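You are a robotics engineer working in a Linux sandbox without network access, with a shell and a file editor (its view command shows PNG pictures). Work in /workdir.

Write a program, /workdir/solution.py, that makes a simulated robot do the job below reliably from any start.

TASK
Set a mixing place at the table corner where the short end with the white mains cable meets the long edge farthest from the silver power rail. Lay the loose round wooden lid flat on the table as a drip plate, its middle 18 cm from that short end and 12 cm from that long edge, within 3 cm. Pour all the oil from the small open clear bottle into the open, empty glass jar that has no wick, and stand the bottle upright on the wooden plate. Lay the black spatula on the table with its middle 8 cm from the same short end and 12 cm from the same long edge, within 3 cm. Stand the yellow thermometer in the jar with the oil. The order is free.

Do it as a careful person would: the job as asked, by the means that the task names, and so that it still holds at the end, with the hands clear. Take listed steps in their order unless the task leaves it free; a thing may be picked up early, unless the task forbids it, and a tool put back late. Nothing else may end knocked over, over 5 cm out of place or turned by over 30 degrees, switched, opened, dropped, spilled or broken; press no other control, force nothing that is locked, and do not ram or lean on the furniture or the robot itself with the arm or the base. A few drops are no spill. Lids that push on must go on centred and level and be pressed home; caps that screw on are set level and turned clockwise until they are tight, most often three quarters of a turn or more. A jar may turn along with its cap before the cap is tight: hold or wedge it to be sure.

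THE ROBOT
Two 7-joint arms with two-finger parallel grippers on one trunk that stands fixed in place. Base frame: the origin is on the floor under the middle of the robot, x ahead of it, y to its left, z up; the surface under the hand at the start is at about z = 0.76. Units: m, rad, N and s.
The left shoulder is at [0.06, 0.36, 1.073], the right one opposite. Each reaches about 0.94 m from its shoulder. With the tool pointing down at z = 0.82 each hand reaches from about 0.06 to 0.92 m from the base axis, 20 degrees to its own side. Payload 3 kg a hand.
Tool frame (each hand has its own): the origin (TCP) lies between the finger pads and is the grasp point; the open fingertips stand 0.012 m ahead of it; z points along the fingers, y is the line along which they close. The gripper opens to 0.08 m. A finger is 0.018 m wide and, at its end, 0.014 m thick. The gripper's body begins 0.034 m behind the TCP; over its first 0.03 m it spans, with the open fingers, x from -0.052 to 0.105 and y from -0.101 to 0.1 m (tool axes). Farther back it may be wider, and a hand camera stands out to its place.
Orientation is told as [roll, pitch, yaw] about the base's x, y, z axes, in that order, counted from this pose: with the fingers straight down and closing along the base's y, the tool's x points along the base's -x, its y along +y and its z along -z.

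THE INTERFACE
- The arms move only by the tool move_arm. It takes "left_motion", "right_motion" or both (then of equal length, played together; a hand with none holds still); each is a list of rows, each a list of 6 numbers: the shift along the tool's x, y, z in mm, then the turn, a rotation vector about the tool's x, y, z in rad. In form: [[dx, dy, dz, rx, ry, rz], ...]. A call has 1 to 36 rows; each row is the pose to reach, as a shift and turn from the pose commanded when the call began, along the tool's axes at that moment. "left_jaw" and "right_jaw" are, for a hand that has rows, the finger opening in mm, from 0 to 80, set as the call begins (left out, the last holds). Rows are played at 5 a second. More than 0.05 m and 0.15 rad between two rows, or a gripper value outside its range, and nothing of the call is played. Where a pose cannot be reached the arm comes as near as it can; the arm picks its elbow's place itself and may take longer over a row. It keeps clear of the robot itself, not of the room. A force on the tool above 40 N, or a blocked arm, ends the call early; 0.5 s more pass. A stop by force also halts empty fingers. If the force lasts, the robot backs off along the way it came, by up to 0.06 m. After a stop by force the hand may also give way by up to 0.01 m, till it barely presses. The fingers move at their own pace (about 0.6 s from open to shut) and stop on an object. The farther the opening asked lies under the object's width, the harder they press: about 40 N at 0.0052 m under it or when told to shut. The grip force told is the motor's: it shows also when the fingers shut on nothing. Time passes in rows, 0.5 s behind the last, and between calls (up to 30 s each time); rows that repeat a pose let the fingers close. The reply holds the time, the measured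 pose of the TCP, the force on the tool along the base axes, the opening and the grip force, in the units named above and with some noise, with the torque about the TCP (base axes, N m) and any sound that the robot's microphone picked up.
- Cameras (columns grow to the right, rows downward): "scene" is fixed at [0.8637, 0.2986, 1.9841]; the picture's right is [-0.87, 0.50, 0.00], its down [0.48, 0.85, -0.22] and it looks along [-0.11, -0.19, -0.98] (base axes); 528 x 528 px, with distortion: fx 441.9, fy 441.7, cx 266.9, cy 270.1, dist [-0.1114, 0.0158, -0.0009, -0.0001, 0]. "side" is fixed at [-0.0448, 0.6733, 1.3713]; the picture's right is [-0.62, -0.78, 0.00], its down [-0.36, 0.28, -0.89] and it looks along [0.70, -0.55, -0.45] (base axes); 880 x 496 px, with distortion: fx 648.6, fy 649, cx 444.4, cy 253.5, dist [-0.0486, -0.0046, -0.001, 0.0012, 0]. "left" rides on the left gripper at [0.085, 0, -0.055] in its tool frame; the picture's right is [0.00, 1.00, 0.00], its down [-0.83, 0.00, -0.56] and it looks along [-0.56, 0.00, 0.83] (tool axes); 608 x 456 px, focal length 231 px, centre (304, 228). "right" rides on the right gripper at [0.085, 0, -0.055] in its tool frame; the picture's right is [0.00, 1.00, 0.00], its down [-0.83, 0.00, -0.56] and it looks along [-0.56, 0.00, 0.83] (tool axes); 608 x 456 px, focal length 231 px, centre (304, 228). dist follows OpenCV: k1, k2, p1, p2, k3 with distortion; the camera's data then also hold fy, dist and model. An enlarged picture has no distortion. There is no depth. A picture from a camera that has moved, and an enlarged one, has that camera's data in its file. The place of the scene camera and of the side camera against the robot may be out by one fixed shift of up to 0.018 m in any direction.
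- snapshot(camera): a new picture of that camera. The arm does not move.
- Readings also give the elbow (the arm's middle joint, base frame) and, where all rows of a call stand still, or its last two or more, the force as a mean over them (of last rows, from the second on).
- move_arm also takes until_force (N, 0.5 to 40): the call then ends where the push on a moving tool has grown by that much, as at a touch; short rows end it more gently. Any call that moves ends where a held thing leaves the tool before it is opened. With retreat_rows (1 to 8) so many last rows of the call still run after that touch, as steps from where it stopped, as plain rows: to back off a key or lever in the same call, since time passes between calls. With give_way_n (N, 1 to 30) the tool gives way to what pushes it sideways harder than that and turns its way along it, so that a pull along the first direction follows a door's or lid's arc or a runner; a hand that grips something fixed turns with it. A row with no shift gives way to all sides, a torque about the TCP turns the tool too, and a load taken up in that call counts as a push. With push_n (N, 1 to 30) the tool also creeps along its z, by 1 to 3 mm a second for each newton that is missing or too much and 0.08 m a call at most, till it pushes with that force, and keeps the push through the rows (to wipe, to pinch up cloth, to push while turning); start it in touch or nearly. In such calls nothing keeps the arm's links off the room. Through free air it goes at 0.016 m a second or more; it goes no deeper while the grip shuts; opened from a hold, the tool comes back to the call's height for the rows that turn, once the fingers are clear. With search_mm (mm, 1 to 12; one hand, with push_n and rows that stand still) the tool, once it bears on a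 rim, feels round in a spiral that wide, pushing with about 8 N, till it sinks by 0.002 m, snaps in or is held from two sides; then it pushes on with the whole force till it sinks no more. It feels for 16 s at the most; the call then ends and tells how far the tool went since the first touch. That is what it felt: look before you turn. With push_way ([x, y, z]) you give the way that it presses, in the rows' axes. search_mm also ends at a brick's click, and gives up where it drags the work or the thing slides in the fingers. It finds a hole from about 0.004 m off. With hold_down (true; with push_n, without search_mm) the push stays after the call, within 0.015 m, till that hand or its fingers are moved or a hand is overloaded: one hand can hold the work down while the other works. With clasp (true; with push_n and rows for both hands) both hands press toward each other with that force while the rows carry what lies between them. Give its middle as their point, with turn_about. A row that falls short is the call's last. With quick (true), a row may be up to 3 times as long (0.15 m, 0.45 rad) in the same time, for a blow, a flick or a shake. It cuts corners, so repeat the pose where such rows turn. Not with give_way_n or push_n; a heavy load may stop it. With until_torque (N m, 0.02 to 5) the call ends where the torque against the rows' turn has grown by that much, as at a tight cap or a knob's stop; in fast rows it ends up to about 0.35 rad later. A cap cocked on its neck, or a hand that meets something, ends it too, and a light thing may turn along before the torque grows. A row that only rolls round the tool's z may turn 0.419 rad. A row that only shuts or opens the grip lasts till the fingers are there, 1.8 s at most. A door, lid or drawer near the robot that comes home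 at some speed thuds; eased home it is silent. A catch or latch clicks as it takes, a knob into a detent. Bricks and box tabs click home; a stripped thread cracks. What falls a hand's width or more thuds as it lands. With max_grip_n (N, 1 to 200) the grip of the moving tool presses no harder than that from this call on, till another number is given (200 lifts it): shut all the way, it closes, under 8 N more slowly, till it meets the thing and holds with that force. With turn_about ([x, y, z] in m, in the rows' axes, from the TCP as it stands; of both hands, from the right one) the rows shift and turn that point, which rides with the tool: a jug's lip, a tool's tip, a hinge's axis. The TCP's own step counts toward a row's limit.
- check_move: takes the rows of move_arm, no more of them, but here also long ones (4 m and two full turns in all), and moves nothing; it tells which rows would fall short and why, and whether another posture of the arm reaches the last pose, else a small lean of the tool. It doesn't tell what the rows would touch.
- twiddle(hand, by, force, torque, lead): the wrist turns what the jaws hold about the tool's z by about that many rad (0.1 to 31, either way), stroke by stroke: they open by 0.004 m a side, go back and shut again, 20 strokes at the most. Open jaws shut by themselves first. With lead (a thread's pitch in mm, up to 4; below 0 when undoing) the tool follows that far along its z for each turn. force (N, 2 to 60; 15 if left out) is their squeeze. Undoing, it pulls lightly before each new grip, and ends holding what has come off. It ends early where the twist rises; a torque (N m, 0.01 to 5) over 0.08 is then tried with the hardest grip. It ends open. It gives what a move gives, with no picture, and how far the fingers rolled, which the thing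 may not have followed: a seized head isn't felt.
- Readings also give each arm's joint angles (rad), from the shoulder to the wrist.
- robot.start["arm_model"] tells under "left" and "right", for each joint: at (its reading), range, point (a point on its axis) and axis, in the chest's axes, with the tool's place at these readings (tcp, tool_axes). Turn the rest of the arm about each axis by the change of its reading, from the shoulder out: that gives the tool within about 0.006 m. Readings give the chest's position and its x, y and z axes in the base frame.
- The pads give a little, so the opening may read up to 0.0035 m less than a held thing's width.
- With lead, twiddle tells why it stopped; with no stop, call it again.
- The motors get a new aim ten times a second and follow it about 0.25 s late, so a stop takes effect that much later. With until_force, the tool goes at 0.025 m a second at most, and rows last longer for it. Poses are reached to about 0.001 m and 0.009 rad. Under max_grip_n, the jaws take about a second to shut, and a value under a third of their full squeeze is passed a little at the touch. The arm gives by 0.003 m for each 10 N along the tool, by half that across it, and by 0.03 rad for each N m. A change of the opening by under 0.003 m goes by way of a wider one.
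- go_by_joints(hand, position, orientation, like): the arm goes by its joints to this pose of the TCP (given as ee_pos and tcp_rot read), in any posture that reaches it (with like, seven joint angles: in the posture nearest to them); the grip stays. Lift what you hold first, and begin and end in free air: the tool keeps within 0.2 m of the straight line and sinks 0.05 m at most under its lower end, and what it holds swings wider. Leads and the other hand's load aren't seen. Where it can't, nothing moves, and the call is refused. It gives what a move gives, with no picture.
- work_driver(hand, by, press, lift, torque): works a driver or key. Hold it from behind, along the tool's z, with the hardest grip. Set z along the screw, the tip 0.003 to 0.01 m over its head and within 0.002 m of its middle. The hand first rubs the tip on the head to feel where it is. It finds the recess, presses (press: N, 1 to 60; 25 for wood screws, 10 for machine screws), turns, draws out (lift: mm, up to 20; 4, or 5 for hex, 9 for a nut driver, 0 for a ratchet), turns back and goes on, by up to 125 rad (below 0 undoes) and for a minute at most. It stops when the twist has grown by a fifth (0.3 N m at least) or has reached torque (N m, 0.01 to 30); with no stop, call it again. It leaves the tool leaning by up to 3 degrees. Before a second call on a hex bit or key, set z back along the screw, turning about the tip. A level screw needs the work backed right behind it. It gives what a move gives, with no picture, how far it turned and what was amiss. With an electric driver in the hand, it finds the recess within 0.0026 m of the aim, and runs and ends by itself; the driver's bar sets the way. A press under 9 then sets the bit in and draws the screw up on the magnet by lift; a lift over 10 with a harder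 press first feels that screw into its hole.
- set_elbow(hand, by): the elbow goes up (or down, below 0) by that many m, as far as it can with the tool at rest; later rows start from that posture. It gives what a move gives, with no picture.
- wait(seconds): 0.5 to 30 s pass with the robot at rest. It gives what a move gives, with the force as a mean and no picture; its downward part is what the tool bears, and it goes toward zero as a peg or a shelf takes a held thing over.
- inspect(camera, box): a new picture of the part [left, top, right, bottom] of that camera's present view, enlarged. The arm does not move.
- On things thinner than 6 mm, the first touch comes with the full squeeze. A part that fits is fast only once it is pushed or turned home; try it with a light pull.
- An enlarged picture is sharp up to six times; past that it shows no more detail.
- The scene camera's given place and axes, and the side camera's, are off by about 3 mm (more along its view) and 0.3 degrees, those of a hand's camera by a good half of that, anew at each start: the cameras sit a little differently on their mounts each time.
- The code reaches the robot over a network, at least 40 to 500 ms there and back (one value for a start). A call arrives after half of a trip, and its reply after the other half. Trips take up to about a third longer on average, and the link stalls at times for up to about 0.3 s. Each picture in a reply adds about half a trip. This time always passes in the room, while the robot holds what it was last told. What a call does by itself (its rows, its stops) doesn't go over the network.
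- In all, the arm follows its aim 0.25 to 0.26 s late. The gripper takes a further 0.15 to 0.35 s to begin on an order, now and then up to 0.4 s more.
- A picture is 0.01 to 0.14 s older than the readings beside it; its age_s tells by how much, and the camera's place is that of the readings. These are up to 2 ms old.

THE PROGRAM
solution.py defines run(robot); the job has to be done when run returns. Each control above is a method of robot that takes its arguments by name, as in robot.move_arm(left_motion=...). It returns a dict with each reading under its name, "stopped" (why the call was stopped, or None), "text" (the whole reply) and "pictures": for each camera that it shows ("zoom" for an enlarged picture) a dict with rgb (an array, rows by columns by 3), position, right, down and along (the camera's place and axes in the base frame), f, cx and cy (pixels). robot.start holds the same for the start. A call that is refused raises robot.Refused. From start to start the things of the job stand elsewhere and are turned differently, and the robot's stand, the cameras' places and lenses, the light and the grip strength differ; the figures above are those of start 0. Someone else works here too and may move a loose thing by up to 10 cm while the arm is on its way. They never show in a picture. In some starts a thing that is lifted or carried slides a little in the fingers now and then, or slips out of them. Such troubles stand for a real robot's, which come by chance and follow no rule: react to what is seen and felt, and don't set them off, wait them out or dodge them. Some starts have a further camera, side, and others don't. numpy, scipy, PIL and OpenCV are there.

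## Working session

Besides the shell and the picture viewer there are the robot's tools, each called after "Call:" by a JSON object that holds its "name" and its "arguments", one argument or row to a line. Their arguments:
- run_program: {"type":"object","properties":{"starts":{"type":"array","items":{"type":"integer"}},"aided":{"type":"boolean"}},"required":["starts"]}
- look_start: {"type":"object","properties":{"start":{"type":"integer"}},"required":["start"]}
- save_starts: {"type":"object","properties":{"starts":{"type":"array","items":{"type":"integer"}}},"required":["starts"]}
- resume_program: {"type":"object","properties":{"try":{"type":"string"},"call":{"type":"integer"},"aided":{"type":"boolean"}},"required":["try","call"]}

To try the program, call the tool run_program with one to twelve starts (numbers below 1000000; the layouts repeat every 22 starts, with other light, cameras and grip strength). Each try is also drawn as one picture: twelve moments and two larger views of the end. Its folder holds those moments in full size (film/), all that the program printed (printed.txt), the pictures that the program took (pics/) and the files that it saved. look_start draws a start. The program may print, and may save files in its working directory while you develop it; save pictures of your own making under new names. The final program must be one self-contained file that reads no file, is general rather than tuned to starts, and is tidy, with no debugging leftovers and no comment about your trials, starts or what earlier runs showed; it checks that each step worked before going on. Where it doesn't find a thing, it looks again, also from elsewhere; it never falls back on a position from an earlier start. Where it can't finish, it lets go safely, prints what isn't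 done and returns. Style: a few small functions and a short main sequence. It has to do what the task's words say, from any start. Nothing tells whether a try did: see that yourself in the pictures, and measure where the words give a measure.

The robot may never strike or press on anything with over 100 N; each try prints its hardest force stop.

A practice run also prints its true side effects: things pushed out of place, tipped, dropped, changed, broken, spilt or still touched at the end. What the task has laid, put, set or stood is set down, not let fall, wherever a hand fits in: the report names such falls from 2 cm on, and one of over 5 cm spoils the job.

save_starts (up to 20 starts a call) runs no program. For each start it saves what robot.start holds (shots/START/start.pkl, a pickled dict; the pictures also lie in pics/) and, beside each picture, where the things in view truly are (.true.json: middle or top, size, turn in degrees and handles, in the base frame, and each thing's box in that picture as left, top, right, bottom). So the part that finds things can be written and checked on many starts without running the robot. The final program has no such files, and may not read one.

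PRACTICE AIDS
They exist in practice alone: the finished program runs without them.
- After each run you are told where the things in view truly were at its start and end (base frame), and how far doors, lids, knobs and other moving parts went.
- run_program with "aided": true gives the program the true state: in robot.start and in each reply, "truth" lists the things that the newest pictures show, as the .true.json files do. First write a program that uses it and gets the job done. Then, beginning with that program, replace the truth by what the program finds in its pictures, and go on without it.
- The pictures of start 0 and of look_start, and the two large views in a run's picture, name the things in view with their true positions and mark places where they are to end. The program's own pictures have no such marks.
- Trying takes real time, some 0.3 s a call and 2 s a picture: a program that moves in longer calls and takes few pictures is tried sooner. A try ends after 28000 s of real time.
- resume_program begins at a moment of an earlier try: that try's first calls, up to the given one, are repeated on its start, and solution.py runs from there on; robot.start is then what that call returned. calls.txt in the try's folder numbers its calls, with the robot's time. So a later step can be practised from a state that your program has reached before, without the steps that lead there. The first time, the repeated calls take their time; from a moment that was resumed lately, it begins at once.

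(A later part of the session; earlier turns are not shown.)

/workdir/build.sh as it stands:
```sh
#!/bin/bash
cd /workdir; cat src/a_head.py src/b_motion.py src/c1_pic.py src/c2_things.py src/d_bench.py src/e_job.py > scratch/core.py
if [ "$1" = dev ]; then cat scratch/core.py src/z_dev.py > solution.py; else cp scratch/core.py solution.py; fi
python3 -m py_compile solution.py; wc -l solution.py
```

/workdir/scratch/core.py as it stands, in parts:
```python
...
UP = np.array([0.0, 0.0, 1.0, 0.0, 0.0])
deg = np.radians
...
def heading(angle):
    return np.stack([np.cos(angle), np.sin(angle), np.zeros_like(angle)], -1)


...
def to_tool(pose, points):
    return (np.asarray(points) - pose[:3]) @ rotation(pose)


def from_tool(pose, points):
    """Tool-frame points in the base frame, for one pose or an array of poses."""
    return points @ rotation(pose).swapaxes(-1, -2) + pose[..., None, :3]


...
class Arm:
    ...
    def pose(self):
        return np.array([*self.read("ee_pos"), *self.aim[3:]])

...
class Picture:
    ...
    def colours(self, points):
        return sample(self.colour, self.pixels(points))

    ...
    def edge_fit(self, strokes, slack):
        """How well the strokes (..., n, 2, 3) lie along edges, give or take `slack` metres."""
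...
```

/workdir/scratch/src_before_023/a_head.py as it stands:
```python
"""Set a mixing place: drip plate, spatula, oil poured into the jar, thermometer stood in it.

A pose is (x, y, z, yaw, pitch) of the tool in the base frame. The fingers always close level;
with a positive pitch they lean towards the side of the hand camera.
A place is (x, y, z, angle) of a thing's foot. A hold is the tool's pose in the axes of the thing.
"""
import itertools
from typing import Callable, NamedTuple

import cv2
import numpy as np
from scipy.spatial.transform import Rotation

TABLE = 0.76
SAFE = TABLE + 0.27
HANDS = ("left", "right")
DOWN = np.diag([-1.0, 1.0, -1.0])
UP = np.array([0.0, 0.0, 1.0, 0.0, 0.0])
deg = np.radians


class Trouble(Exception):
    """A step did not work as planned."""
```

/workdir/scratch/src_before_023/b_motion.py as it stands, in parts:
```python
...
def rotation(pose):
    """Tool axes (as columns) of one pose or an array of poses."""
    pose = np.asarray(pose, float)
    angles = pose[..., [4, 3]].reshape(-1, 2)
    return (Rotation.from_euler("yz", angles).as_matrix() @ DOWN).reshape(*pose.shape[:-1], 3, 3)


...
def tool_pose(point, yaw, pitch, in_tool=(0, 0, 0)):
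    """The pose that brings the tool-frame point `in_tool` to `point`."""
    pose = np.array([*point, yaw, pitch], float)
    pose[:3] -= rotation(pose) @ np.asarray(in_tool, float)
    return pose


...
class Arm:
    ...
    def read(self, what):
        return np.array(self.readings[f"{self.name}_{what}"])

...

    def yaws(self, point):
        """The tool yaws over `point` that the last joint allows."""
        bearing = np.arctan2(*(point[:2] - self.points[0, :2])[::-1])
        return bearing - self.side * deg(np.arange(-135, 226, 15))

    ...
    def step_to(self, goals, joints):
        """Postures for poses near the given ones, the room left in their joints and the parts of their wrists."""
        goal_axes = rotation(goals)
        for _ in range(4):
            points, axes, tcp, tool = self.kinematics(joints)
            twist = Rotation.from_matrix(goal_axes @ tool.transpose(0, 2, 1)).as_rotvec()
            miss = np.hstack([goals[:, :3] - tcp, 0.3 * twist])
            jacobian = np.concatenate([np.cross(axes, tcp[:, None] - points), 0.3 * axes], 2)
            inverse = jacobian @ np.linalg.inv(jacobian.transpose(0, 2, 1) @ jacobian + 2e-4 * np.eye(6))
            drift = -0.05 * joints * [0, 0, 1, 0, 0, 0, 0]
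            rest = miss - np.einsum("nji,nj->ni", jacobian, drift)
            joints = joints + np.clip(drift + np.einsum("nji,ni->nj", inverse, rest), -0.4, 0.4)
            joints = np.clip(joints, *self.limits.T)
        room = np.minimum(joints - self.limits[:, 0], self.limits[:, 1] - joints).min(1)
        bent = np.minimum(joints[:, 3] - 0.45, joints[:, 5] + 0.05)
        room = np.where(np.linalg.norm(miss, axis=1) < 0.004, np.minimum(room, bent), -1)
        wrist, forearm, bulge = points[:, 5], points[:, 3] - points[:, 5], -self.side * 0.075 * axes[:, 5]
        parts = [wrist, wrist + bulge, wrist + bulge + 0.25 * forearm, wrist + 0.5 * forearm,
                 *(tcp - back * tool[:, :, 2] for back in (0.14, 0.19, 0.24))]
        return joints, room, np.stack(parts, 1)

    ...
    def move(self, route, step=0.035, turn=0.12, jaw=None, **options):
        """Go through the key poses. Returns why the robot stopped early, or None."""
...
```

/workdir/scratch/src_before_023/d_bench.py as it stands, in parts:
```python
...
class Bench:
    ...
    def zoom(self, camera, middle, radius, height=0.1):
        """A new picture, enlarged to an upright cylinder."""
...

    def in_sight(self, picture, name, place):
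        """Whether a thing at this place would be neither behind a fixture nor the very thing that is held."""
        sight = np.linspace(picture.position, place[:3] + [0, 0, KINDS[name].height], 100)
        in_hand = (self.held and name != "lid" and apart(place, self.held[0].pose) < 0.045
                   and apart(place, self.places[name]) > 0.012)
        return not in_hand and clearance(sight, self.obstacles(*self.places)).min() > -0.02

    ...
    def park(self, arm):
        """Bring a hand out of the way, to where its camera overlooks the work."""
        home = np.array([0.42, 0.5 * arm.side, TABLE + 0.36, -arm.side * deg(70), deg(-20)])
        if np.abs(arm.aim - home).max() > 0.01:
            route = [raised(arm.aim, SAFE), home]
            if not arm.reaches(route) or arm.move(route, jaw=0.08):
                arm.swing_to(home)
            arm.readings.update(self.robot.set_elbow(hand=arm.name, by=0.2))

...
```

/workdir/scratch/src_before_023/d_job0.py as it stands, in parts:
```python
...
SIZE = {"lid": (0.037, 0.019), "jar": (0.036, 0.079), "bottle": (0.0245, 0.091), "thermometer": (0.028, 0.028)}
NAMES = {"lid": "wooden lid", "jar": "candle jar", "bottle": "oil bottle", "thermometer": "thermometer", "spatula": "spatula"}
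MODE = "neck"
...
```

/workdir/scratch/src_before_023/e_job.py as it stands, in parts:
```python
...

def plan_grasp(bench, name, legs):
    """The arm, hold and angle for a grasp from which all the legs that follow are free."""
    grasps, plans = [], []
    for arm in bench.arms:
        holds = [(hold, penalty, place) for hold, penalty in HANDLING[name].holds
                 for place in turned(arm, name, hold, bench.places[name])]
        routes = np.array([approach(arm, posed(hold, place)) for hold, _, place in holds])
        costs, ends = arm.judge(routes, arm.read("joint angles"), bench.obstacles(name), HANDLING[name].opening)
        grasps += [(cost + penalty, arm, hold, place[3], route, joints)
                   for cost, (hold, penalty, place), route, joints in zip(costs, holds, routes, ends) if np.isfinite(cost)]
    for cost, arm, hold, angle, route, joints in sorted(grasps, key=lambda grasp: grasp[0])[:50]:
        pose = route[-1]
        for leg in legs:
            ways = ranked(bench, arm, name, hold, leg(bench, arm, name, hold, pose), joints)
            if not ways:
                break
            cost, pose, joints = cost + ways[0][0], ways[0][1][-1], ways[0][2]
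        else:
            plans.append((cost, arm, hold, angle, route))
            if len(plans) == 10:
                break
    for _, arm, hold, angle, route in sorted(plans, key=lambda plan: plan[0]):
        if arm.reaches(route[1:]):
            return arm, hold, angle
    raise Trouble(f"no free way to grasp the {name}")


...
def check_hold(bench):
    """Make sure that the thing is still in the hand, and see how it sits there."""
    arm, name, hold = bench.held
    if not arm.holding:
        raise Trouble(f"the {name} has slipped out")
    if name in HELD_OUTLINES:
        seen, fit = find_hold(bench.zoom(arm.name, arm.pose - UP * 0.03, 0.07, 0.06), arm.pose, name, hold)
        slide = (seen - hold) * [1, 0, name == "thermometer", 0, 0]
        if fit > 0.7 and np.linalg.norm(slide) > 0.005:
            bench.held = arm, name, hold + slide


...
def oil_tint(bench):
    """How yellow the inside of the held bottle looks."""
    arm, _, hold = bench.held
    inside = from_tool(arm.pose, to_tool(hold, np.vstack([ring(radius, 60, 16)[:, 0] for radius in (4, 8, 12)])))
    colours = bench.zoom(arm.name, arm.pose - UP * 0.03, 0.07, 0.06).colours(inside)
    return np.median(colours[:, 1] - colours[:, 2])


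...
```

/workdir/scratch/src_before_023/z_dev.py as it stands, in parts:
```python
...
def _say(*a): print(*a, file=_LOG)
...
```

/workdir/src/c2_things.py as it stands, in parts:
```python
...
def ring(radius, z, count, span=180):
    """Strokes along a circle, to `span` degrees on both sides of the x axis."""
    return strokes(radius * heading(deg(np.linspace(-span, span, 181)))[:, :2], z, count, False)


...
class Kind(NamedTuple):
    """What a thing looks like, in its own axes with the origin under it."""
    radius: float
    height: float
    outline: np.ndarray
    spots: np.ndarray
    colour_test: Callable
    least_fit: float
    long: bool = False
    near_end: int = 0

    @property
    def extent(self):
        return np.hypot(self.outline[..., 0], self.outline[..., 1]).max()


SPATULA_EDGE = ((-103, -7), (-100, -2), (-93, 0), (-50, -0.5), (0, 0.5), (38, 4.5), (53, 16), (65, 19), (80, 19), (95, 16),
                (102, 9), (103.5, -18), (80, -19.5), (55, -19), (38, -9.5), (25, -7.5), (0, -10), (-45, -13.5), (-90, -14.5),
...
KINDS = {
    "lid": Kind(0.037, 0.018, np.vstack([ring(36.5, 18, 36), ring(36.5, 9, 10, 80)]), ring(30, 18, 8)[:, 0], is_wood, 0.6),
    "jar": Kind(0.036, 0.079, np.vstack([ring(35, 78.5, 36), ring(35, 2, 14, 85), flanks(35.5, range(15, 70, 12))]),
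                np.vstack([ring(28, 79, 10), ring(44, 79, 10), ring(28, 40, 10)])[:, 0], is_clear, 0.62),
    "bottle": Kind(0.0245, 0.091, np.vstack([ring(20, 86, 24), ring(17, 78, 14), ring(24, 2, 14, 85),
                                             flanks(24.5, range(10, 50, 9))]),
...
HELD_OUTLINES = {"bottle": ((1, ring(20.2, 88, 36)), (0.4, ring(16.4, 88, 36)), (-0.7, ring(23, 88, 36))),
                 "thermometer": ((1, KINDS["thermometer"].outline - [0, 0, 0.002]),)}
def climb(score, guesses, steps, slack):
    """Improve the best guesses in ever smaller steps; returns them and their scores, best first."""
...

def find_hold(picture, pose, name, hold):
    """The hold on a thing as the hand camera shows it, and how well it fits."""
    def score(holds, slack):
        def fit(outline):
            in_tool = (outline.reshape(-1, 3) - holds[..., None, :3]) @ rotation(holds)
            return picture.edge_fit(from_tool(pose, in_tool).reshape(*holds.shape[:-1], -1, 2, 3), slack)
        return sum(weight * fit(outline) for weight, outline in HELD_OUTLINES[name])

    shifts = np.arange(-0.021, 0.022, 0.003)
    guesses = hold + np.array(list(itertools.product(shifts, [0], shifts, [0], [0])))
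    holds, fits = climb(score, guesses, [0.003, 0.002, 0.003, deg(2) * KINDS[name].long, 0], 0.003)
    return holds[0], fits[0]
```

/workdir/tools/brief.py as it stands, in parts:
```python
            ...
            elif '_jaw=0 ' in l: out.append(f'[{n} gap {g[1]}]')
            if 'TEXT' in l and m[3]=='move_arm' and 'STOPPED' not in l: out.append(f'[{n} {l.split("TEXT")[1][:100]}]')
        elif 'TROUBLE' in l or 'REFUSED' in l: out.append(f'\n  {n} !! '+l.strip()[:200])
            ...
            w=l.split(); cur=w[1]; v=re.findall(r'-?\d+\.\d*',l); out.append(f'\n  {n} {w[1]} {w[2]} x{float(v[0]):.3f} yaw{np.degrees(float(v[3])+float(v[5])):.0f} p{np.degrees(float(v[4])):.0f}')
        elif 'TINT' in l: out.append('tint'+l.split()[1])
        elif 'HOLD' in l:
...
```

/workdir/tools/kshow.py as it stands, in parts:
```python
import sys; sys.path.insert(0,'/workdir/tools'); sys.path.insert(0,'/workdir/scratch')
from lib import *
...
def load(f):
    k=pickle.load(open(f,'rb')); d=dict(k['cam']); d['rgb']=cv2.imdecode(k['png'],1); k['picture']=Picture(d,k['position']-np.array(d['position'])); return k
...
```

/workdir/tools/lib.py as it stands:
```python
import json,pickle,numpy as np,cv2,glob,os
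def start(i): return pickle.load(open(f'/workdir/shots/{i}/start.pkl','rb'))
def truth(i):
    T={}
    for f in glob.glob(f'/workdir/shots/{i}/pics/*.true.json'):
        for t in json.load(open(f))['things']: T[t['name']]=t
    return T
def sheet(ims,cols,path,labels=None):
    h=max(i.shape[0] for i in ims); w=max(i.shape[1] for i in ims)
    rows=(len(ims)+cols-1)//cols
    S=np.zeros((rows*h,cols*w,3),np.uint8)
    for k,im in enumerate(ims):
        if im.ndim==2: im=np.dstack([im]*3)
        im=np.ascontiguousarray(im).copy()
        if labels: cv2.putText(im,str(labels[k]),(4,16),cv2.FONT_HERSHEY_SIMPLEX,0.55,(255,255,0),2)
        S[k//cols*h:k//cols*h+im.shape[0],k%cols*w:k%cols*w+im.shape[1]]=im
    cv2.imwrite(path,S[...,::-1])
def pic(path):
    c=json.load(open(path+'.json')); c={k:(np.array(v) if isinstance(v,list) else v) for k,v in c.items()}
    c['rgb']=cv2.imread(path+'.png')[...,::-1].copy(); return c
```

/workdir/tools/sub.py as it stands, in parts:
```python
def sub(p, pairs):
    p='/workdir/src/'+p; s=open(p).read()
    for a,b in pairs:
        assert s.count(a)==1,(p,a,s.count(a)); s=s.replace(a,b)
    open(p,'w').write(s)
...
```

View /workdir/view/a.png

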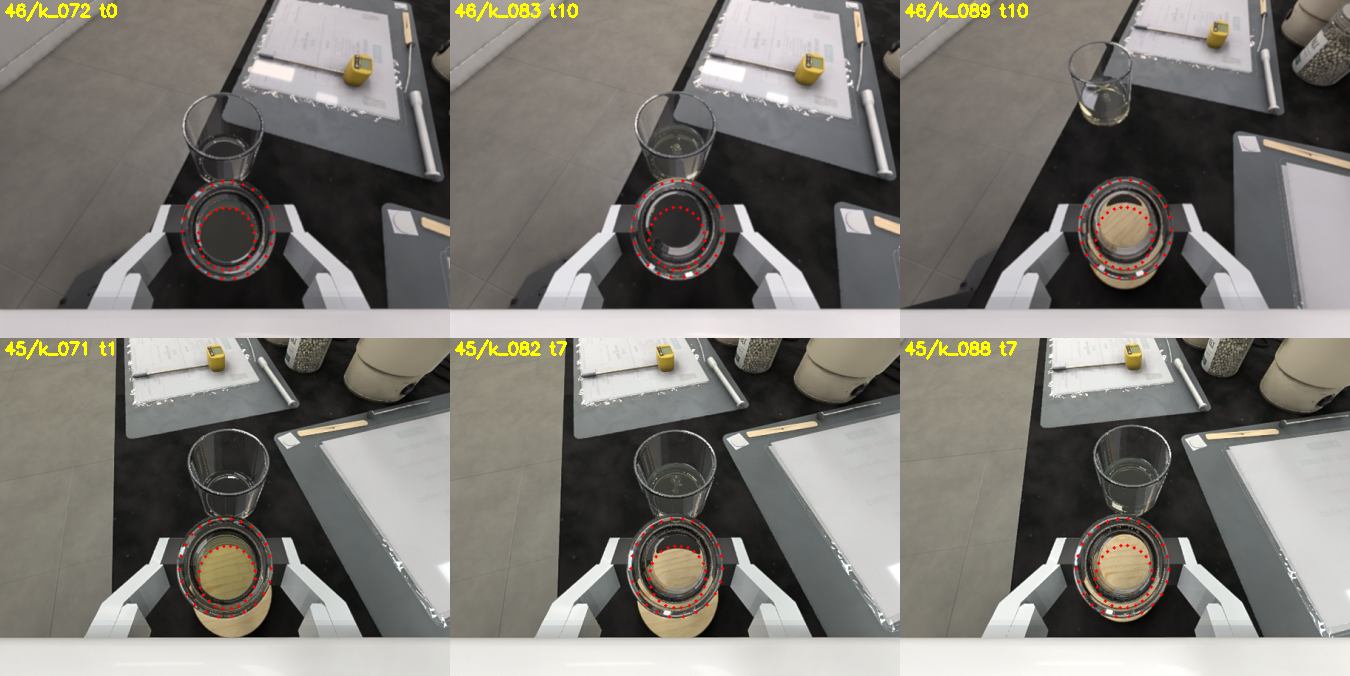

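```bash
cd /workdir; cat > /tmp/p.py <<'E'
import sys; sys.path.insert(0,'/workdir/tools')
from kshow import *
fs=[f for f in sorted(glob.glob('/workdir/runs/0*/*hold_bott*')) if f.split('/')[-2]>='016']
D=[]
for f in fs:
    k=load(f); P=k['picture']; pose=k['pose']; t=k['truth']['oil bottle']
    h,fit=find_hold(P,pose,'bottle',k['hold'])
    if fit<0.7: continue
    off=(np.array(t['centre'])-pose[:3])@heading(pose[3])
    rim=from_tool(pose,to_tool(h,np.array([[0,0,.088]])))[0]
    sgn=np.sign((np.array(t['centre'])-rim)@heading(pose[3]))
    hh=h.copy()
    ts=np.arange(-20,20.1,1); rs=np.arange(17,26,0.5)
    M=np.zeros((len(ts),len(rs)))
    for i,tt in enumerate(ts):
        R=Rotation.from_euler('y',-deg(tt)).as_matrix()
        for j,r in enumerate(rs):
            o=(ring(r,3,36).reshape(-1,3)-[0,0,.088])@R.T+[0,0,.088]
            M[i,j]=P.edge_fit(from_tool(pose,to_tool(h,o)).reshape(-1,2,3),0.001)
    D.append((f[-36:-14],sgn*t['tilt'],M))
pickle.dump(D,open('/tmp/D.pkl','wb'))
ts=np.arange(-20,20.1,1); rs=np.arange(17,26,0.5)
for j,r in enumerate(rs):
    e=np.array([ts[M[:,j].argmax()]-t for _,t,M in D]); print(r,np.round(np.percentile(e,[2,10,50,90,98])),'fit',np.round(np.percentile([M[:,j].max() for _,t,M in D],[5,50]),2))
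print(len(D))
E
python3 /tmp/p.py
```

```text
17.0 [-16. -14.  -5.   4.   8.] fit [0.29 0.33]
17.5 [-15. -14.  -4.   4.   8.] fit [0.3  0.35]
18.0 [-15. -13.  -4.   4.   9.] fit [0.31 0.35]
18.5 [-15. -13.  -4.   4.   9.] fit [0.33 0.37]
19.0 [-14. -12.  -3.   3.   8.] fit [0.34 0.41]
19.5 [-13. -11.  -2.   2.   9.] fit [0.35 0.45]
20.0 [-13. -10.  -2.   0.   9.] fit [0.38 0.54]
20.5 [-10.  -4.  -1.   1.   3.] fit [0.43 0.63]
21.0 [-8. -3. -1.  1.  2.] fit [0.52 0.71]
21.5 [-9. -3. -1.  1.  2.] fit [0.57 0.74]
22.0 [-9. -3. -1.  1.  2.] fit [0.61 0.77]
22.5 [-9. -3. -1.  1.  2.] fit [0.62 0.76]
23.0 [-9. -5. -1.  1.  2.] fit [0.6  0.76]
23.5 [-11.  -6.   0.   2.   2.] fit [0.61 0.75]
24.0 [-12.  -6.  -1.   2.   3.] fit [0.65 0.75]
24.5 [-12.  -8.  -3.   2.   3.] fit [0.65 0.78]
25.0 [-11.  -8.  -4.   2.   3.] fit [0.65 0.79]
25.5 [-11.  -8.  -4.   2.   3.] fit [0.65 0.81]
141
```

```bash
cd /workdir; python3 - <<'E'
import pickle,numpy as np
D=pickle.load(open('/tmp/D.pkl','rb')); ts=np.arange(-20,20.1,1); rs=np.arange(17,26,0.5)
J=lambda r:int(round((r-17)/.5))
for nm,f in dict(a=lambda M:M[:,J(21.5)],b=lambda M:M[:,J(21.5)]-M[:,J(18)],c=lambda M:M[:,J(21.5)]-0.5*M[:,J(18)]-0.5*M[:,J(25)],d=lambda M:M[:,J(21)],e=lambda M:M[:,J(21)]+M[:,J(24)]).items():
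    e=np.array([ts[f(M).argmax()]-t for _,t,M in D]); print(nm,np.round(np.percentile(e,[0,2,10,50,90,98,100])),(abs(e+1)>3).sum())
for n,t,M in D:
    s=M[:,J(21.5)]; 
    if abs(t)>=4 or abs(ts[s.argmax()]-t+1)>3: print(n,t,ts[s.argmax()],round(s.max(),2),'at0',round(s[19],2))
E
```

```text
a [-11.  -9.  -3.  -1.   1.   2.   3.] 11
b [-10.  -9.  -3.  -1.   1.   2.   2.] 9
c [-29.  -8.  -2.  -1.   1.   2.  11.] 7
d [-11.  -8.  -3.  -1.   1.   2.   7.] 10
e [-11. -10.  -4.  -1.   1.   1.   2.] 14
runs/016_start21/k_076 4.0 2.0 0.67 at0 0.43
runs/016_start21/k_086 4.0 4.0 0.63 at0 0.28
runs/016_start21/k_092 4.0 4.0 0.69 at0 0.4
/runs/016_start6/k_050 -4.0 -4.0 0.77 at0 0.41
/runs/016_start6/k_056 -4.0 -4.0 0.71 at0 0.49
runs/018_start24/k_074 -5.0 -5.0 0.83 at0 0.33
runs/018_start24/k_080 -5.0 -5.0 0.71 at0 0.41
runs/018_start26/k_076 4.0 -4.0 0.89 at0 0.43
runs/018_start26/k_082 4.0 -3.0 0.87 at0 0.41
runs/018_start31/k_061 1.0 -9.0 0.61 at0 0.28
runs/018_start31/k_072 1.0 -10.0 0.53 at0 0.27
runs/018_start31/k_078 1.0 -9.0 0.68 at0 0.2
runs/020_start40/k_105 -4.0 -4.0 0.58 at0 0.45
runs/020_start40/k_145 -7.0 -7.0 0.63 at0 0.38
runs/020_start40/k_169 -0.0 -7.0 0.68 at0 0.13
runs/020_start40/k_181 0.0 -9.0 0.53 at0 0.26
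runs/020_start42/k_134 5.0 2.0 0.81 at0 0.5
runs/020_start42/k_146 7.0 -2.0 0.54 at0 0.45
runs/020_start43/k_091 8.0 -1.0 0.57 at0 0.57
runs/020_start43/k_103 8.0 5.0 0.54 at0 0.53
runs/020_start43/k_211 10.0 1.0 0.58 at0 0.45
runs/021_start40/k_072 4.0 2.0 0.7 at0 0.36
runs/021_start40/k_076 6.0 4.0 0.68 at0 0.33
runs/022_start45/k_082 -7.0 -8.0 0.7 at0 0.63
runs/022_start45/k_088 -7.0 -8.0 0.84 at0 0.57
runs/022_start46/k_083 -10.0 -9.0 0.9 at0 0.4
runs/022_start46/k_089 -10.0 -7.0 0.85 at0 0.39
```

```bash
cd /workdir; cat > /tmp/edit4.py <<'E'
import sys; sys.path.insert(0,'/workdir/tools')
from sub import *
s=open('/workdir/src/c2_things.py').read()
i=s.index('def find_hold(')
s=s[:i]+'''def held_fit(picture, pose, holds, outline, slack):
    """How well the outline of the thing in the hand lies along edges, for each of the holds."""
    in_tool = (outline.reshape(-1, 3) - holds[..., None, :3]) @ rotation(holds)
    return picture.edge_fit(from_tool(pose, in_tool).reshape(*holds.shape[:-1], -1, 2, 3), slack)


def find_hold(picture, pose, name, hold):
    """The hold on a thing as the hand camera shows it, and how well it fits."""
    def score(holds, slack):
        return sum(weight * held_fit(picture, pose, holds, outline, slack) for weight, outline in HELD_OUTLINES[name])

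    shifts = np.arange(-0.021, 0.022, 0.003)
    guesses = hold + np.array(list(itertools.product(shifts, [0], shifts, [0], [0])))
    holds, fits = climb(score, guesses, [0.003, 0.002, 0.003, deg(2) * KINDS[name].long, 0], 0.003)
    return holds[0], fits[0]


def find_swing(picture, pose, hold):
    """How far the bottle has swung in the fingers, judged by its floor as seen through its mouth; 0 if unclear."""
    mouth, swings = (0, 0, 0.088), deg(np.arange(-20, 13))
    holds = np.array([tool_pose(mouth, hold[3], hold[4] + swing, to_tool(hold, mouth)) for swing in swings])
    fits = held_fit(picture, pose, holds, ring(21.5, 3, 36), 0.001)
    return swings[fits.argmax()] * (fits.max() > 0.68)


'''
open('/workdir/src/c2_things.py','w').write(s)
sub('e_job.py',[
('''    if name in HELD_OUTLINES:
        seen, fit = find_hold(bench.zoom(arm.name, arm.pose - UP * 0.03, 0.07, 0.06), arm.pose, name, hold)
        slide = (seen - hold) * [1, 0, name == "thermometer", 0, 0]
        if fit > 0.7 and np.linalg.norm(slide) > 0.005:
            bench.held = arm, name, hold + slide
''','''    if name not in HELD_OUTLINES:
        return
    picture = bench.look_into_hand(arm)
    seen, fit = find_hold(picture, arm.pose, name, hold)
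    slide = (seen - hold) * [1, 0, name == "thermometer", 0, 0]
    swing = find_swing(picture, arm.pose, seen) if name == "bottle" else 0
    if fit > 0.7:
        bench.held = arm, name, hold + slide * (np.linalg.norm(slide) > 0.005) + [0, 0, 0, 0, swing * (abs(swing) > deg(4.5))]
'''),
('''    colours = bench.zoom(arm.name, arm.pose - UP * 0.03, 0.07, 0.06).colours(inside)
''','''    colours = bench.look_into_hand(arm).colours(inside)
'''),
])
sub('d_bench.py',[
('''    def in_sight(self''','''    def look_into_hand(self, arm):
        return self.zoom(arm.name, arm.pose - UP * 0.03, 0.07, 0.06)

    def in_sight(self'''),
('''arm.move(route, jaw=0.08):
''','''arm.move(route, jaw=0.08) or arm.twisted:
'''),
])
sub('b_motion.py',[
('''    def yaws(self, point):''','''    @property
    def twisted(self):
        """Whether the shoulder has turned over, which leaves its joints little room."""
        return np.abs(self.read("joint angles")[[0, 2]]).max() > 1.5

    def yaws(self, point):'''),
('''            drift = -0.05 * joints * [0, 0, 1, 0, 0, 0, 0]
''','''            drift = -0.05 * joints * [0, 0, 1, 0, 0, 0, 0] * (np.abs(joints) < 1.6)
'''),
])
sub('z_dev.py',[
('''def plan_grasp(bench''','''_find_swing = find_swing
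def find_swing(*a):
    r = _find_swing(*a); _say(f'   SWING {np.degrees(r):.0f}'); return r
def plan_grasp(bench'''),
])
E
python3 /tmp/edit4.py; ./build.sh dev; python3 - <<'E'
import sys; sys.path.insert(0,'/workdir/tools')
from kshow import *
for f in [f for f in sorted(glob.glob('/workdir/runs/0*/*hold_bott*')) if f.split('/')[-2]>='016']:
    k=load(f); h,fit=find_hold(k['picture'],k['pose'],'bottle',k['hold']); s=np.degrees(find_swing(k['picture'],k['pose'],h)); t=k['truth']['oil bottle']['tilt']
    if abs(s)>4.5 or t>5: print(f[-36:-14],t,round(s),round(fit,2))
E
grep -n "" runs/022_start44/calls.txt | sed -n 50,58p
```

```text
1242 solution.py
runs/018_start24/k_074 5 -5 1.19
runs/018_start24/k_080 5 -5 1.25
runs/018_start31/k_078 1 -9 1.16
runs/020_start40/k_145 7 0 1.33
runs/020_start40/k_169 0 -7 1.03
runs/020_start42/k_146 7 0 1.05
runs/020_start43/k_091 8 0 1.09
runs/020_start43/k_103 8 0 1.1
runs/020_start43/k_211 10 0 1.02
runs/021_start40/k_076 6 4 1.15
runs/022_start45/k_082 7 -8 1.21
runs/022_start45/k_088 7 -8 1.22
runs/022_start46/k_083 10 -9 1.25
runs/022_start46/k_089 10 -7 1.17
50:50 103.2 s move_arm
51:51 105.6 s move_arm
52:52 109.1 s move_arm
53:53 109.2 s inspect
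54:54 109.8 s check_move
55:55 116.0 s move_arm
56:56 117.5 s set_elbow
57:57 117.6 s inspect
58:58 125.6 s check_move
```

```bash
cd /workdir; sed -i 's/(fits.max() > 0.68)/(fits.max() > 0.7)/' src/c2_things.py; ./build.sh dev; sed -i "s/        elif 'TINT' in l:/        elif 'SWING' in l: out.append('sw'+l.split()[1])\n        elif 'TINT' in l:/; s/            if 'TEXT' in l and m\[3\]/            if m[3]=='go_by_joints': out.append(f'<{n} BYJOINTS '+l.split(' q')[-1][:150]+'>')\n            if 'TEXT' in l and m[3]/" tools/brief.py
```

```text
1242 solution.py
```

Call:
{"name": "run_program", "arguments": {
  "starts": [44,45,46,47,48,49],
  "aided": true
}}

```text
start 44: the program ran to its end; ended at 290 s after 141 calls; force stops 0; side effects: none; picture: runs/023_start44/film.png
truly, at the start (base frame, m): wooden lid middle [0.643, -0.163, 0.771], turned -135.0 degrees; class table top [1.167, 0.417, 0.76], turned -135.0 degrees; oil bottle middle [0.746, 0.004, 0.805], turned -43.0 degrees; candle jar middle [0.47, 0.146, 0.8], turned 145.0 degrees; spatula middle [0.62, 0.166, 0.765], turned -45.0 degrees; thermometer middle [0.701, 0.26, 0.775], turned -135.0 degrees; jar top [0.47, 0.146, 0.77], turned 145.0 degrees; bottle stand middle [1.203, 0.217, 0.78], turned 147.0 degrees; probe cap middle [0.649, 0.312, 0.766], turned -135.0 degrees; laminated guide middle [0.765, 0.297, 0.761], turned -134.0 degrees; laminated menu middle [0.768, 0.295, 0.762], turned -134.0 degrees; wick tube middle [0.496, -0.243, 0.766], turned -132.0 degrees; work mat middle [0.778, 0.283, 0.76], turned -135.0 degrees; melter lid middle [0.925, 0.15, 0.938], turned 124.0 degrees; screw lid middle [0.844, 0.073, 0.84], turned -152.0 degrees; wick tube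 middle [0.757, 0.095, 0.767], turned -42.0 degrees
truly, at the end (base frame, m): wooden lid middle [0.439, 0.0, 0.768], turned -140.0 degrees; class table top [1.167, 0.417, 0.76], turned -135.0 degrees; oil bottle middle [0.436, -0.003, 0.822], turned 16.0 degrees; candle jar middle [0.471, 0.147, 0.8], turned 145.0 degrees; spatula middle [0.364, -0.071, 0.764], turned 133.0 degrees; thermometer middle [0.458, 0.13, 0.843], turned 136.0 degrees; jar top [0.471, 0.147, 0.77], turned 145.0 degrees; bottle stand middle [1.203, 0.217, 0.78], turned 147.0 degrees; wick tube middle [0.496, -0.243, 0.766], turned -132.0 degrees
truly, parts that move: melter handle turns from 0 (shut) to 132 (open) degrees: 0 at the start, 0 to 0 on the way, 0 at the end; melter heat switch turns from 0 (shut) to 14 (open) degrees: -0 at the start, -0 to -0 on the way, -0 at the end; power button slides from 0 (shut) to 1 (open) mm: -0 at the start, -0 to -0 on the way, -0 at the end; unit button slides from 0 (shut) to 1 (open) mm: -0 at the start, -0 to -0 on the way, -0 at the end; melter handle turns from 0 (shut) to 132 (open) degrees: 0 at the start, 0 to 0 on the way, 0 at the end; melter handle turns from 0 (shut) to 132 (open) degrees: 0 at the start, 0 to 0 on the way, 0 at the end; melter handle turns from 0 (shut) to 132 (open) degrees: 0 at the start, 0 to 0 on the way, 0 at the end
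The mixing place is set.

start 45: the program ran to its end; ended at 275 s after 140 calls; force stops 0; side effects: none; picture: runs/023_start45/film.png
truly, at the start (base frame, m): wooden lid middle [0.714, -0.163, 0.771], turned -135.0 degrees; class table top [1.238, 0.417, 0.76], turned -135.0 degrees; oil bottle middle [0.817, 0.004, 0.805], turned -43.0 degrees; candle jar middle [0.592, 0.053, 0.8], turned -36.0 degrees; spatula middle [0.691, 0.172, 0.765], turned -45.0 degrees; thermometer middle [0.772, 0.26, 0.775], turned -135.0 degrees; jar top [0.592, 0.053, 0.77], turned -36.0 degrees; bottle stand middle [1.34, 0.191, 0.78], turned -135.0 degrees; wick tube middle [0.567, -0.244, 0.766], turned -132.0 degrees; melter lid middle [0.91, -0.065, 0.938], turned -127.0 degrees
truly, at the end (base frame, m): wooden lid middle [0.508, 0.001, 0.768], turned 156.0 degrees; class table top [1.238, 0.417, 0.76], turned -135.0 degrees; oil bottle middle [0.511, 0.001, 0.822], turned 3.0 degrees; candle jar middle [0.592, 0.054, 0.8], turned -37.0 degrees; spatula middle [0.438, -0.075, 0.764], turned -47.0 degrees; thermometer middle [0.594, 0.034, 0.843], turned -180.0 degrees; jar top [0.592, 0.054, 0.77], turned -37.0 degrees; bottle stand middle [1.34, 0.191, 0.78], turned -135.0 degrees
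truly, parts that move: melter handle turns from 0 (shut) to 132 (open) degrees: 0 at the start, 0 to 0 on the way, 0 at the end; melter heat switch turns from 0 (shut) to 14 (open) degrees: -0 at the start, -0 to -0 on the way, -0 at the end; power button slides from 0 (shut) to 1 (open) mm: -0 at the start, -0 to -0 on the way, -0 at the end; unit button slides from 0 (shut) to 1 (open) mm: -0 at the start, -0 to -0 on the way, -0 at the end; melter handle turns from 0 (shut) to 132 (open) degrees: 0 at the start, 0 to 0 on the way, 0 at the end; melter handle turns from 0 (shut) to 132 (open) degrees: 0 at the start, 0 to 0 on the way, 0 at the end; melter handle turns from 0 (shut) to 132 (open) degrees: 0 at the start, 0 to 0 on the way, 0 at the end
The mixing place is set.

start 46: the program ran to its end; ended at 284 s after 142 calls; force stops 0; side effects: none; picture: runs/023_start46/film.png
truly, at the start (base frame, m): wooden lid middle [0.679, -0.198, 0.771], turned -135.0 degrees; class table top [1.202, 0.381, 0.76], turned -135.0 degrees; oil bottle middle [0.781, -0.031, 0.805], turned -43.0 degrees; candle jar middle [0.54, 0.132, 0.8], turned 63.0 degrees; spatula middle [0.671, 0.139, 0.765], turned -45.0 degrees; thermometer middle [0.737, 0.225, 0.775], turned -135.0 degrees; jar top [0.54, 0.132, 0.77], turned 63.0 degrees; bottle stand middle [1.273, 0.16, 0.78], turned 134.0 degrees; wick tube middle [0.531, -0.279, 0.766], turned -132.0 degrees; probe cap middle [0.685, 0.277, 0.766], turned -135.0 degrees; laminated menu middle [0.721, -0.229, 0.761], turned -43.0 degrees; laminated guide middle [0.725, -0.231, 0.762], turned -44.0 degrees; care card middle [0.717, -0.283, 0.762], turned -43.0 degrees; work mat middle [0.733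, -0.23, 0.76], turned -43.0 degrees; wick sticker middle [0.68, -0.014, 0.762], turned -121.0 degrees; sticker backing middle [0.68, -0.013, 0.761], turned -121.0 degrees
truly, at the end (base frame, m): wooden lid middle [0.48, -0.038, 0.768], turned -142.0 degrees; class table top [1.202, 0.381, 0.76], turned -135.0 degrees; oil bottle middle [0.482, -0.034, 0.822], turned 32.0 degrees; candle jar middle [0.54, 0.132, 0.8], turned 63.0 degrees; spatula middle [0.409, -0.106, 0.764], turned -47.0 degrees; thermometer middle [0.53, 0.114, 0.843], turned 154.0 degrees; jar top [0.54, 0.132, 0.77], turned 63.0 degrees; bottle stand middle [1.273, 0.16, 0.78], turned 134.0 degrees; wick tube middle [0.531, -0.279, 0.766], turned -132.0 degrees
truly, parts that move: melter handle turns from 0 (shut) to 132 (open) degrees: 0 at the start, 0 to 0 on the way, 0 at the end; melter heat switch turns from 0 (shut) to 14 (open) degrees: -0 at the start, -0 to -0 on the way, -0 at the end; power button slides from 0 (shut) to 1 (open) mm: -0 at the start, -0 to -0 on the way, -0 at the end; unit button slides from 0 (shut) to 1 (open) mm: -0 at the start, -0 to -0 on the way, -0 at the end; melter handle turns from 0 (shut) to 132 (open) degrees: 0 at the start, 0 to 0 on the way, 0 at the end; melter handle turns from 0 (shut) to 132 (open) degrees: 0 at the start, 0 to 0 on the way, 0 at the end; melter handle turns from 0 (shut) to 132 (open) degrees: 0 at the start, 0 to 0 on the way, 0 at the end
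The mixing place is set.

start 47: the program ran to its end; ended at 321 s after 156 calls; force stops 0; side effects: none; picture: runs/023_start47/film.png
truly, at the start (base frame, m): wooden lid middle [0.608, -0.198, 0.771], turned -135.0 degrees; class table top [1.132, 0.381, 0.76], turned -135.0 degrees; oil bottle middle [0.53, 0.073, 0.805], turned 114.0 degrees; candle jar middle [0.459, 0.127, 0.8], turned -123.0 degrees; spatula middle [0.588, 0.124, 0.765], turned -45.0 degrees; thermometer middle [0.666, 0.225, 0.775], turned -135.0 degrees; jar top [0.459, 0.127, 0.77], turned -123.0 degrees; bottle stand middle [1.234, 0.156, 0.78], turned -135.0 degrees; melter lid middle [0.804, -0.1, 0.938], turned -127.0 degrees; wick tube middle [0.461, -0.279, 0.766], turned -132.0 degrees; laminated menu middle [0.651, -0.229, 0.761], turned -43.0 degrees; laminated guide middle [0.654, -0.231, 0.762], turned -44.0 degrees; work mat middle [0.663, -0.23, 0.76], turned -43.0 degrees; care card middle [0.646, -0.283, 0.762], turned -43.0 degrees; wick holder middle [0.664, -0.062, 0.762], turned -48.0 degrees; melter handle middle [0.813, -0.031, 0.875], turned to 0.0 degrees (shut 0.0, open 132.0)
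truly, at the end (base frame, m): wooden lid middle [0.403, -0.032, 0.768], turned -138.0 degrees; class table top [1.132, 0.381, 0.76], turned -135.0 degrees; oil bottle middle [0.4, -0.04, 0.822], turned 83.0 degrees; candle jar middle [0.46, 0.127, 0.8], turned -123.0 degrees; spatula middle [0.334, -0.105, 0.764], turned 167.0 degrees; thermometer middle [0.443, 0.115, 0.843], turned 119.0 degrees; jar top [0.46, 0.127, 0.77], turned -123.0 degrees; bottle stand middle [1.234, 0.156, 0.78], turned -135.0 degrees; wick tube middle [0.461, -0.279, 0.766], turned -132.0 degrees
truly, parts that move: melter handle turns from 0 (shut) to 132 (open) degrees: 0 at the start, 0 to 0 on the way, 0 at the end; melter heat switch turns from 0 (shut) to 14 (open) degrees: -0 at the start, -0 to -0 on the way, -0 at the end; power button slides from 0 (shut) to 1 (open) mm: -0 at the start, -0 to -0 on the way, -0 at the end; unit button slides from 0 (shut) to 1 (open) mm: -0 at the start, -0 to -0 on the way, -0 at the end; melter handle turns from 0 (shut) to 132 (open) degrees: 0 at the start, 0 to 0 on the way, 0 at the end; melter handle turns from 0 (shut) to 132 (open) degrees: 0 at the start, 0 to 0 on the way, 0 at the end
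The spatula has to wait: no free way to grasp the spatula.
The mixing place is set.

start 48: the program ran to its end; ended at 306 s after 143 calls; force stops 0; side effects: none; picture: runs/023_start48/film.png
truly, at the start (base frame, m): wooden lid middle [0.643, -0.163, 0.771], turned -135.0 degrees; class table top [1.167, 0.417, 0.76], turned -135.0 degrees; oil bottle middle [0.746, 0.004, 0.805], turned -43.0 degrees; candle jar middle [0.482, 0.154, 0.8], turned -11.0 degrees; spatula middle [0.606, 0.196, 0.765], turned -45.0 degrees; thermometer middle [0.702, 0.26, 0.775], turned -135.0 degrees; jar top [0.482, 0.154, 0.77], turned -11.0 degrees; bottle stand middle [1.186, 0.213, 0.78], turned 141.0 degrees; wick tube middle [0.496, -0.244, 0.766], turned -132.0 degrees; probe cap middle [0.649, 0.312, 0.766], turned -135.0 degrees; care card middle [0.681, -0.248, 0.762], turned -43.0 degrees
truly, at the end (base frame, m): wooden lid middle [0.443, -0.006, 0.768], turned -141.0 degrees; class table top [1.167, 0.417, 0.76], turned -135.0 degrees; oil bottle middle [0.446, -0.004, 0.822], turned 31.0 degrees; candle jar middle [0.482, 0.154, 0.8], turned -11.0 degrees; spatula middle [0.371, -0.073, 0.764], turned -48.0 degrees; thermometer middle [0.467, 0.14, 0.843], turned 123.0 degrees; jar top [0.482, 0.154, 0.77], turned -11.0 degrees; bottle stand middle [1.186, 0.213, 0.78], turned 141.0 degrees; wick tube middle [0.496, -0.244, 0.766], turned -132.0 degrees
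truly, parts that move: melter handle turns from 0 (shut) to 132 (open) degrees: 0 at the start, 0 to 0 on the way, 0 at the end; melter heat switch turns from 0 (shut) to 14 (open) degrees: -0 at the start, -0 to -0 on the way, -0 at the end; power button slides from 0 (shut) to 1 (open) mm: -0 at the start, -0 to -0 on the way, -0 at the end; unit button slides from 0 (shut) to 1 (open) mm: -0 at the start, -0 to -0 on the way, -0 at the end; melter handle turns from 0 (shut) to 132 (open) degrees: 0 at the start, 0 to 0 on the way, 0 at the end; melter handle turns from 0 (shut) to 132 (open) degrees: 0 at the start, 0 to 0 on the way, 0 at the end; melter handle turns from 0 (shut) to 132 (open) degrees: 0 at the start, 0 to 0 on the way, 0 at the end
The mixing place is set.

start 49: the program ran to its end; ended at 270 s after 143 calls; force stops 0; side effects: none; picture: runs/023_start49/film.png
truly, at the start (base frame, m): wooden lid middle [0.643, -0.163, 0.771], turned -135.0 degrees; class table top [1.167, 0.417, 0.76], turned -135.0 degrees; oil bottle middle [0.746, 0.004, 0.805], turned -43.0 degrees; candle jar middle [0.503, 0.149, 0.8], turned -98.0 degrees; spatula middle [0.617, 0.171, 0.765], turned -45.0 degrees; thermometer middle [0.701, 0.26, 0.775], turned -135.0 degrees; jar top [0.503, 0.149, 0.77], turned -98.0 degrees; bottle stand middle [1.215, 0.237, 0.78], turned -53.0 degrees; wick tube middle [0.496, -0.243, 0.766], turned -132.0 degrees; melter lid middle [0.839, -0.065, 0.938], turned -127.0 degrees; care card middle [0.681, -0.248, 0.762], turned -43.0 degrees; laminated menu middle [0.686, -0.194, 0.761], turned -43.0 degrees; laminated guide middle [0.689, -0.195, 0.762], turned -44.0 degrees; work mat middle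 [0.698, -0.194, 0.76], turned -43.0 degrees; wick holder middle [0.7, -0.027, 0.762], turned -48.0 degrees; melter heat switch middle [0.812, -0.101, 0.784], turned to -0.0 degrees (shut 0.0, open 14.0)
truly, at the end (base frame, m): wooden lid middle [0.441, -0.004, 0.768], turned -141.0 degrees; class table top [1.167, 0.417, 0.76], turned -135.0 degrees; oil bottle middle [0.438, -0.01, 0.822], turned 16.0 degrees; candle jar middle [0.503, 0.149, 0.8], turned -98.0 degrees; spatula middle [0.371, -0.075, 0.764], turned -47.0 degrees; thermometer middle [0.497, 0.129, 0.843], turned 153.0 degrees; jar top [0.503, 0.149, 0.77], turned -98.0 degrees; bottle stand middle [1.215, 0.237, 0.78], turned -53.0 degrees; wick tube middle [0.496, -0.243, 0.766], turned -132.0 degrees
truly, parts that move: melter heat switch turns from 0 (shut) to 14 (open) degrees: -0 at the start, -0 to -0 on the way, -0 at the end; melter handle turns from 0 (shut) to 132 (open) degrees: 0 at the start, 0 to 0 on the way, 0 at the end; power button slides from 0 (shut) to 1 (open) mm: -0 at the start, -0 to -0 on the way, -0 at the end; unit button slides from 0 (shut) to 1 (open) mm: -0 at the start, -0 to -0 on the way, -0 at the end; melter handle turns from 0 (shut) to 132 (open) degrees: 0 at the start, 0 to 0 on the way, 0 at the end; melter handle turns from 0 (shut) to 132 (open) degrees: 0 at the start, 0 to 0 on the way, 0 at the end; melter handle turns from 0 (shut) to 132 (open) degrees: 0 at the start, 0 to 0 on the way, 0 at the end
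The mixing place is set.
```

```bash
cd /workdir; python3 tools/brief.py 023_ | cut -c1-420; python3 tools/stand.py 023_; wc -l solution.py
```

```text
== 023_start44 
  9 lid right x0.000 yaw64 p0 [18 gap 0.0723] 
  33 spatula left x0.015 yaw-45 p0 [42 gap 0.0102] <57 BYJOINTS [0.883, -1.264, -1.019, 2.419, -0.675, 1.468, -0.941]> 
  60 bottle left x0.002 yaw-193 p62 [69 gap 0.0393] [hold 1.10 0.4,-0.8,-0.4 -0.d] sw-1 <75 jar d0.23 0.86/0.60 ERR4> tint0.046 [hold 1.10 0.4,-0.2,0. -0.d] sw-1 tint-0.011 [hold 1.23 0.8,-0.8,-1.1 -0.d] sw-1 [96 touch z 0.8519] 
  108 thermometer left x0.000 yaw-42 p8 [117 gap 0.0446] [hold 0.91 1.5,-0.2,0.8 -0.d]
== 023_start45 
  9 lid right x0.000 yaw62 p0 [18 gap 0.0724] 
  33 spatula left x-0.030 yaw-45 p0 [42 gap 0.0121] 
  57 bottle left x0.002 yaw-190 p62 [66 gap 0.0391] [hold 1.21 0.4,0.,-2.6 -0.d] sw-2 tint0.378 [hold 1.21 0.,0.2,-3.7 -0.d] sw-8 tint0.202 [hold 1.39 1.9,0.2,-4.5 0.d] sw-1 [94 touch z 0.8529] 
  106 thermometer left x0.000 yaw-43 p0 [115 gap 0.0446] [hold 0.84 -2.2,-0.8,-2.3 0.d] [128 touch z 0.8981] <135 BYJOINTS [0.935, -1.344, -1.023, 2.41, -0.733, 1.522, -0.888]>
== 023_start46 
  9 lid right x0.000 yaw74 p0 [18 gap 0.0727] [24 touch z 0.776] 
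  33 spatula left x0.015 yaw-45 p0 [42 gap 0.0099] [49 touch z 0.7763] 
  58 bottle left x0.002 yaw-193 p62 [67 gap 0.0389] [hold 1.28 0.,-0.2,-4.5 -0.d] sw-1 tint0.046 [hold 1.24 -0.4,0.2,-4.5 -0.d] sw0 tint-0.009 [hold 1.23 1.5,0.,-2.6 -0.d] sw-1 [95 touch z 0.8533] 
  108 thermometer left x0.000 yaw-42 p0 [117 gap 0.0444] [hold 0.82 -0.8,0.,-3.7 0.d] <136 BYJOINTS [0.939, -1.339, -1.023, 2.407, -0.733, 1.527, -0.887]>
== 023_start47 
  12 lid right x0.000 yaw76 p0 [21 gap 0.0724] [27 touch z 0.7762] 
  35 !! TROUBLE no free way to grasp the spatula 
  37 bottle left x0.002 yaw-76 p62 [46 gap 0.0381] [hold 1.20 1.1,-0.2,-1.1 -0.d] sw0 tint0.053 [hold 1.09 2.6,-0.2,0.8 -0.d] sw0 tint0.002 [hold 1.01 3.,0.,-0.4 -0.d] sw0 [74 touch z 0.8535] <84 bottle d1.37 r0.014 LOW 0.61/0.37 e7> 
  88 spatula left x0.015 yaw-45 p0 [97 gap 0.0102] 
  120 thermometer left x0.000 yaw-43 p0 [129 gap 0.0445] [hold 0.85 -0.8,0.2,-2.6 0.d] [142 touch z 0.9001] <149 BYJOINTS [0.881, -1.265, -1.019, 2.423, -0.675, 1.464, -0.937]>
== 023_start48 <8 bottle d1.3 r0.45 LOW 0.63/0.46 e5> 
  9 lid right x0.000 yaw64 p0 [18 gap 0.0725] [24 touch z 0.7757] 
  33 spatula left x0.015 yaw-45 p15 [42 gap 0.0095] 
  58 bottle left x0.002 yaw-193 p62 [67 gap 0.0386] [hold 1.25 -0.7,-0.2,-3.4 -0.d] sw-0 tint0.043 [hold 1.23 -0.4,0.,-3.7 -0.d] sw-1 tint-0.013 [hold 1.16 0.,0.,-6. -0.d] sw-1 [96 touch z 0.8521] 
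  108 thermometer left x0.000 yaw-42 p0 [117 gap 0.0444] [hold 0.84 -4.1,0.,-5.2 0.d] [131 touch z 0.8999] <138 BYJOINTS [0.881, -1.26, -1.019, 2.417, -0.674, 1.468, -0.937]>
== 023_start49 
  9 lid right x0.000 yaw64 p0 [18 gap 0.0725] [24 touch z 0.7748] 
  33 spatula left x0.015 yaw-45 p0 [42 gap 0.0099] 
  59 bottle left x0.002 yaw-193 p62 [68 gap 0.0386] [hold 1.18 1.9,0.5,-0.8 -0.d] sw2 tint0.048 [hold 1.21 2.3,0.5,-1.1 -0.d] sw0 tint-0.014 [hold 1.14 3.4,0.2,-0.4 -0.d] sw-0 [96 touch z 0.8532] <104 bottle d1.36 0.56/0.55 ERR24> <105 bottle d1.35 r0.014 LOW 0.62/0.36 e7> 
  110 thermometer left x0.000 yaw-42 p0 [119 gap 0.0444] [hold 0.83 -0.8,-0.5,-1.1 0.d] [131 touch z 0.8976]
023_start44 [130 lean40 b29 s-3 z19] [131 lean40 b30 s-3 z14]
023_start45 [127 lean40 b32 s-3 z19] [128 lean39 b30 s-3 z14 stop [0.1, -1.7, 1.3]] [129 lean41 b31 s-2 z14]
023_start46 [128 lean40 b31 s2 z20] [129 lean40 b30 s1 z15] [130 lean42 b30 s1 z14]
023_start47 [140 lean25 b13 s-4 z34] [141 lean40 b30 s-4 z16] [142 lean40 b31 s-3 z14 stop [0.0, -0.2, -0.4]] [143 lean42 b31 s-3 z14]
023_start48 [122 lean82 b83 s140 z64 DOWN] [130 lean40 b26 s-2 z16] [132 lean41 b30 s-4 z14]
023_start49 [130 lean41 b30 s-3 z19] [131 lean41 b30 s-3 z15 stop [-0.2, -1.4, 0.0]]
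1242 solution.py
```

```bash
cd /workdir; ./build.sh; awk 'length>125{print FILENAME": "FNR": "length}' src/a_head.py src/b_motion.py src/c1_pic.py src/c2_things.py src/d_bench.py src/e_job.py; python3 - <<'E'
import ast,re,collections
s=open('/workdir/solution.py').read(); t=ast.parse(s)
names=[]
for n in ast.walk(t):
    if isinstance(n,(ast.FunctionDef,ast.ClassDef)): names.append(n.name)
for n in t.body:
    if isinstance(n,ast.Assign): names+= [x.id for x in n.targets if isinstance(x,ast.Name)]
print([n for n in names if len(re.findall(r'\b'+n+r'\b',s))<2])
for f in ast.walk(t):
    if isinstance(f,ast.FunctionDef):
        loads={x.id for x in ast.walk(f) if isinstance(x,ast.Name) and isinstance(x.ctx,ast.Load)}
        st={x.id for x in ast.walk(f) if isinstance(x,ast.Name) and isinstance(x.ctx,ast.Store)}|{a.arg for a in f.args.args}
        u=st-loads-{'_','self'}
        if u: print(f.name,u)
print(sorted(((f.end_lineno-f.lineno+1,f.name) for f in ast.walk(t) if isinstance(f,ast.FunctionDef)),reverse=True)[:10])
E
grep -n -i -E "truth|open\(|pickle|start [0-9]|trial|debug" solution.py
```

```text
1169 solution.py
src/b_motion.py: 78: 130
src/b_motion.py: 231: 130
src/c1_pic.py: 152: 127
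src/d_bench.py: 122: 128
src/d_bench.py: 167: 127
src/e_job.py: 35: 132
src/e_job.py: 55: 137
src/e_job.py: 97: 131
src/e_job.py: 142: 128
src/e_job.py: 193: 126
src/e_job.py: 225: 133
[]
to_pour {'name'}
to_stand {'name'}
[(32, 'find_corner'), (27, 'match'), (25, 'plan_grasp'), (24, 'judge'), (21, 'bring'), (20, 'step_to'), (18, 'search'), (17, 'scene_camera_shift'), (17, 'pour'), (15, 'survey')]
586:            trials = guesses[:, None] + moves
587:            values = score(trials, max(slack, 0.001))
588:            guesses, first = np.unique(trials[np.arange(len(trials)), values.argmax(1)].round(6), axis=0, return_index=True)
```

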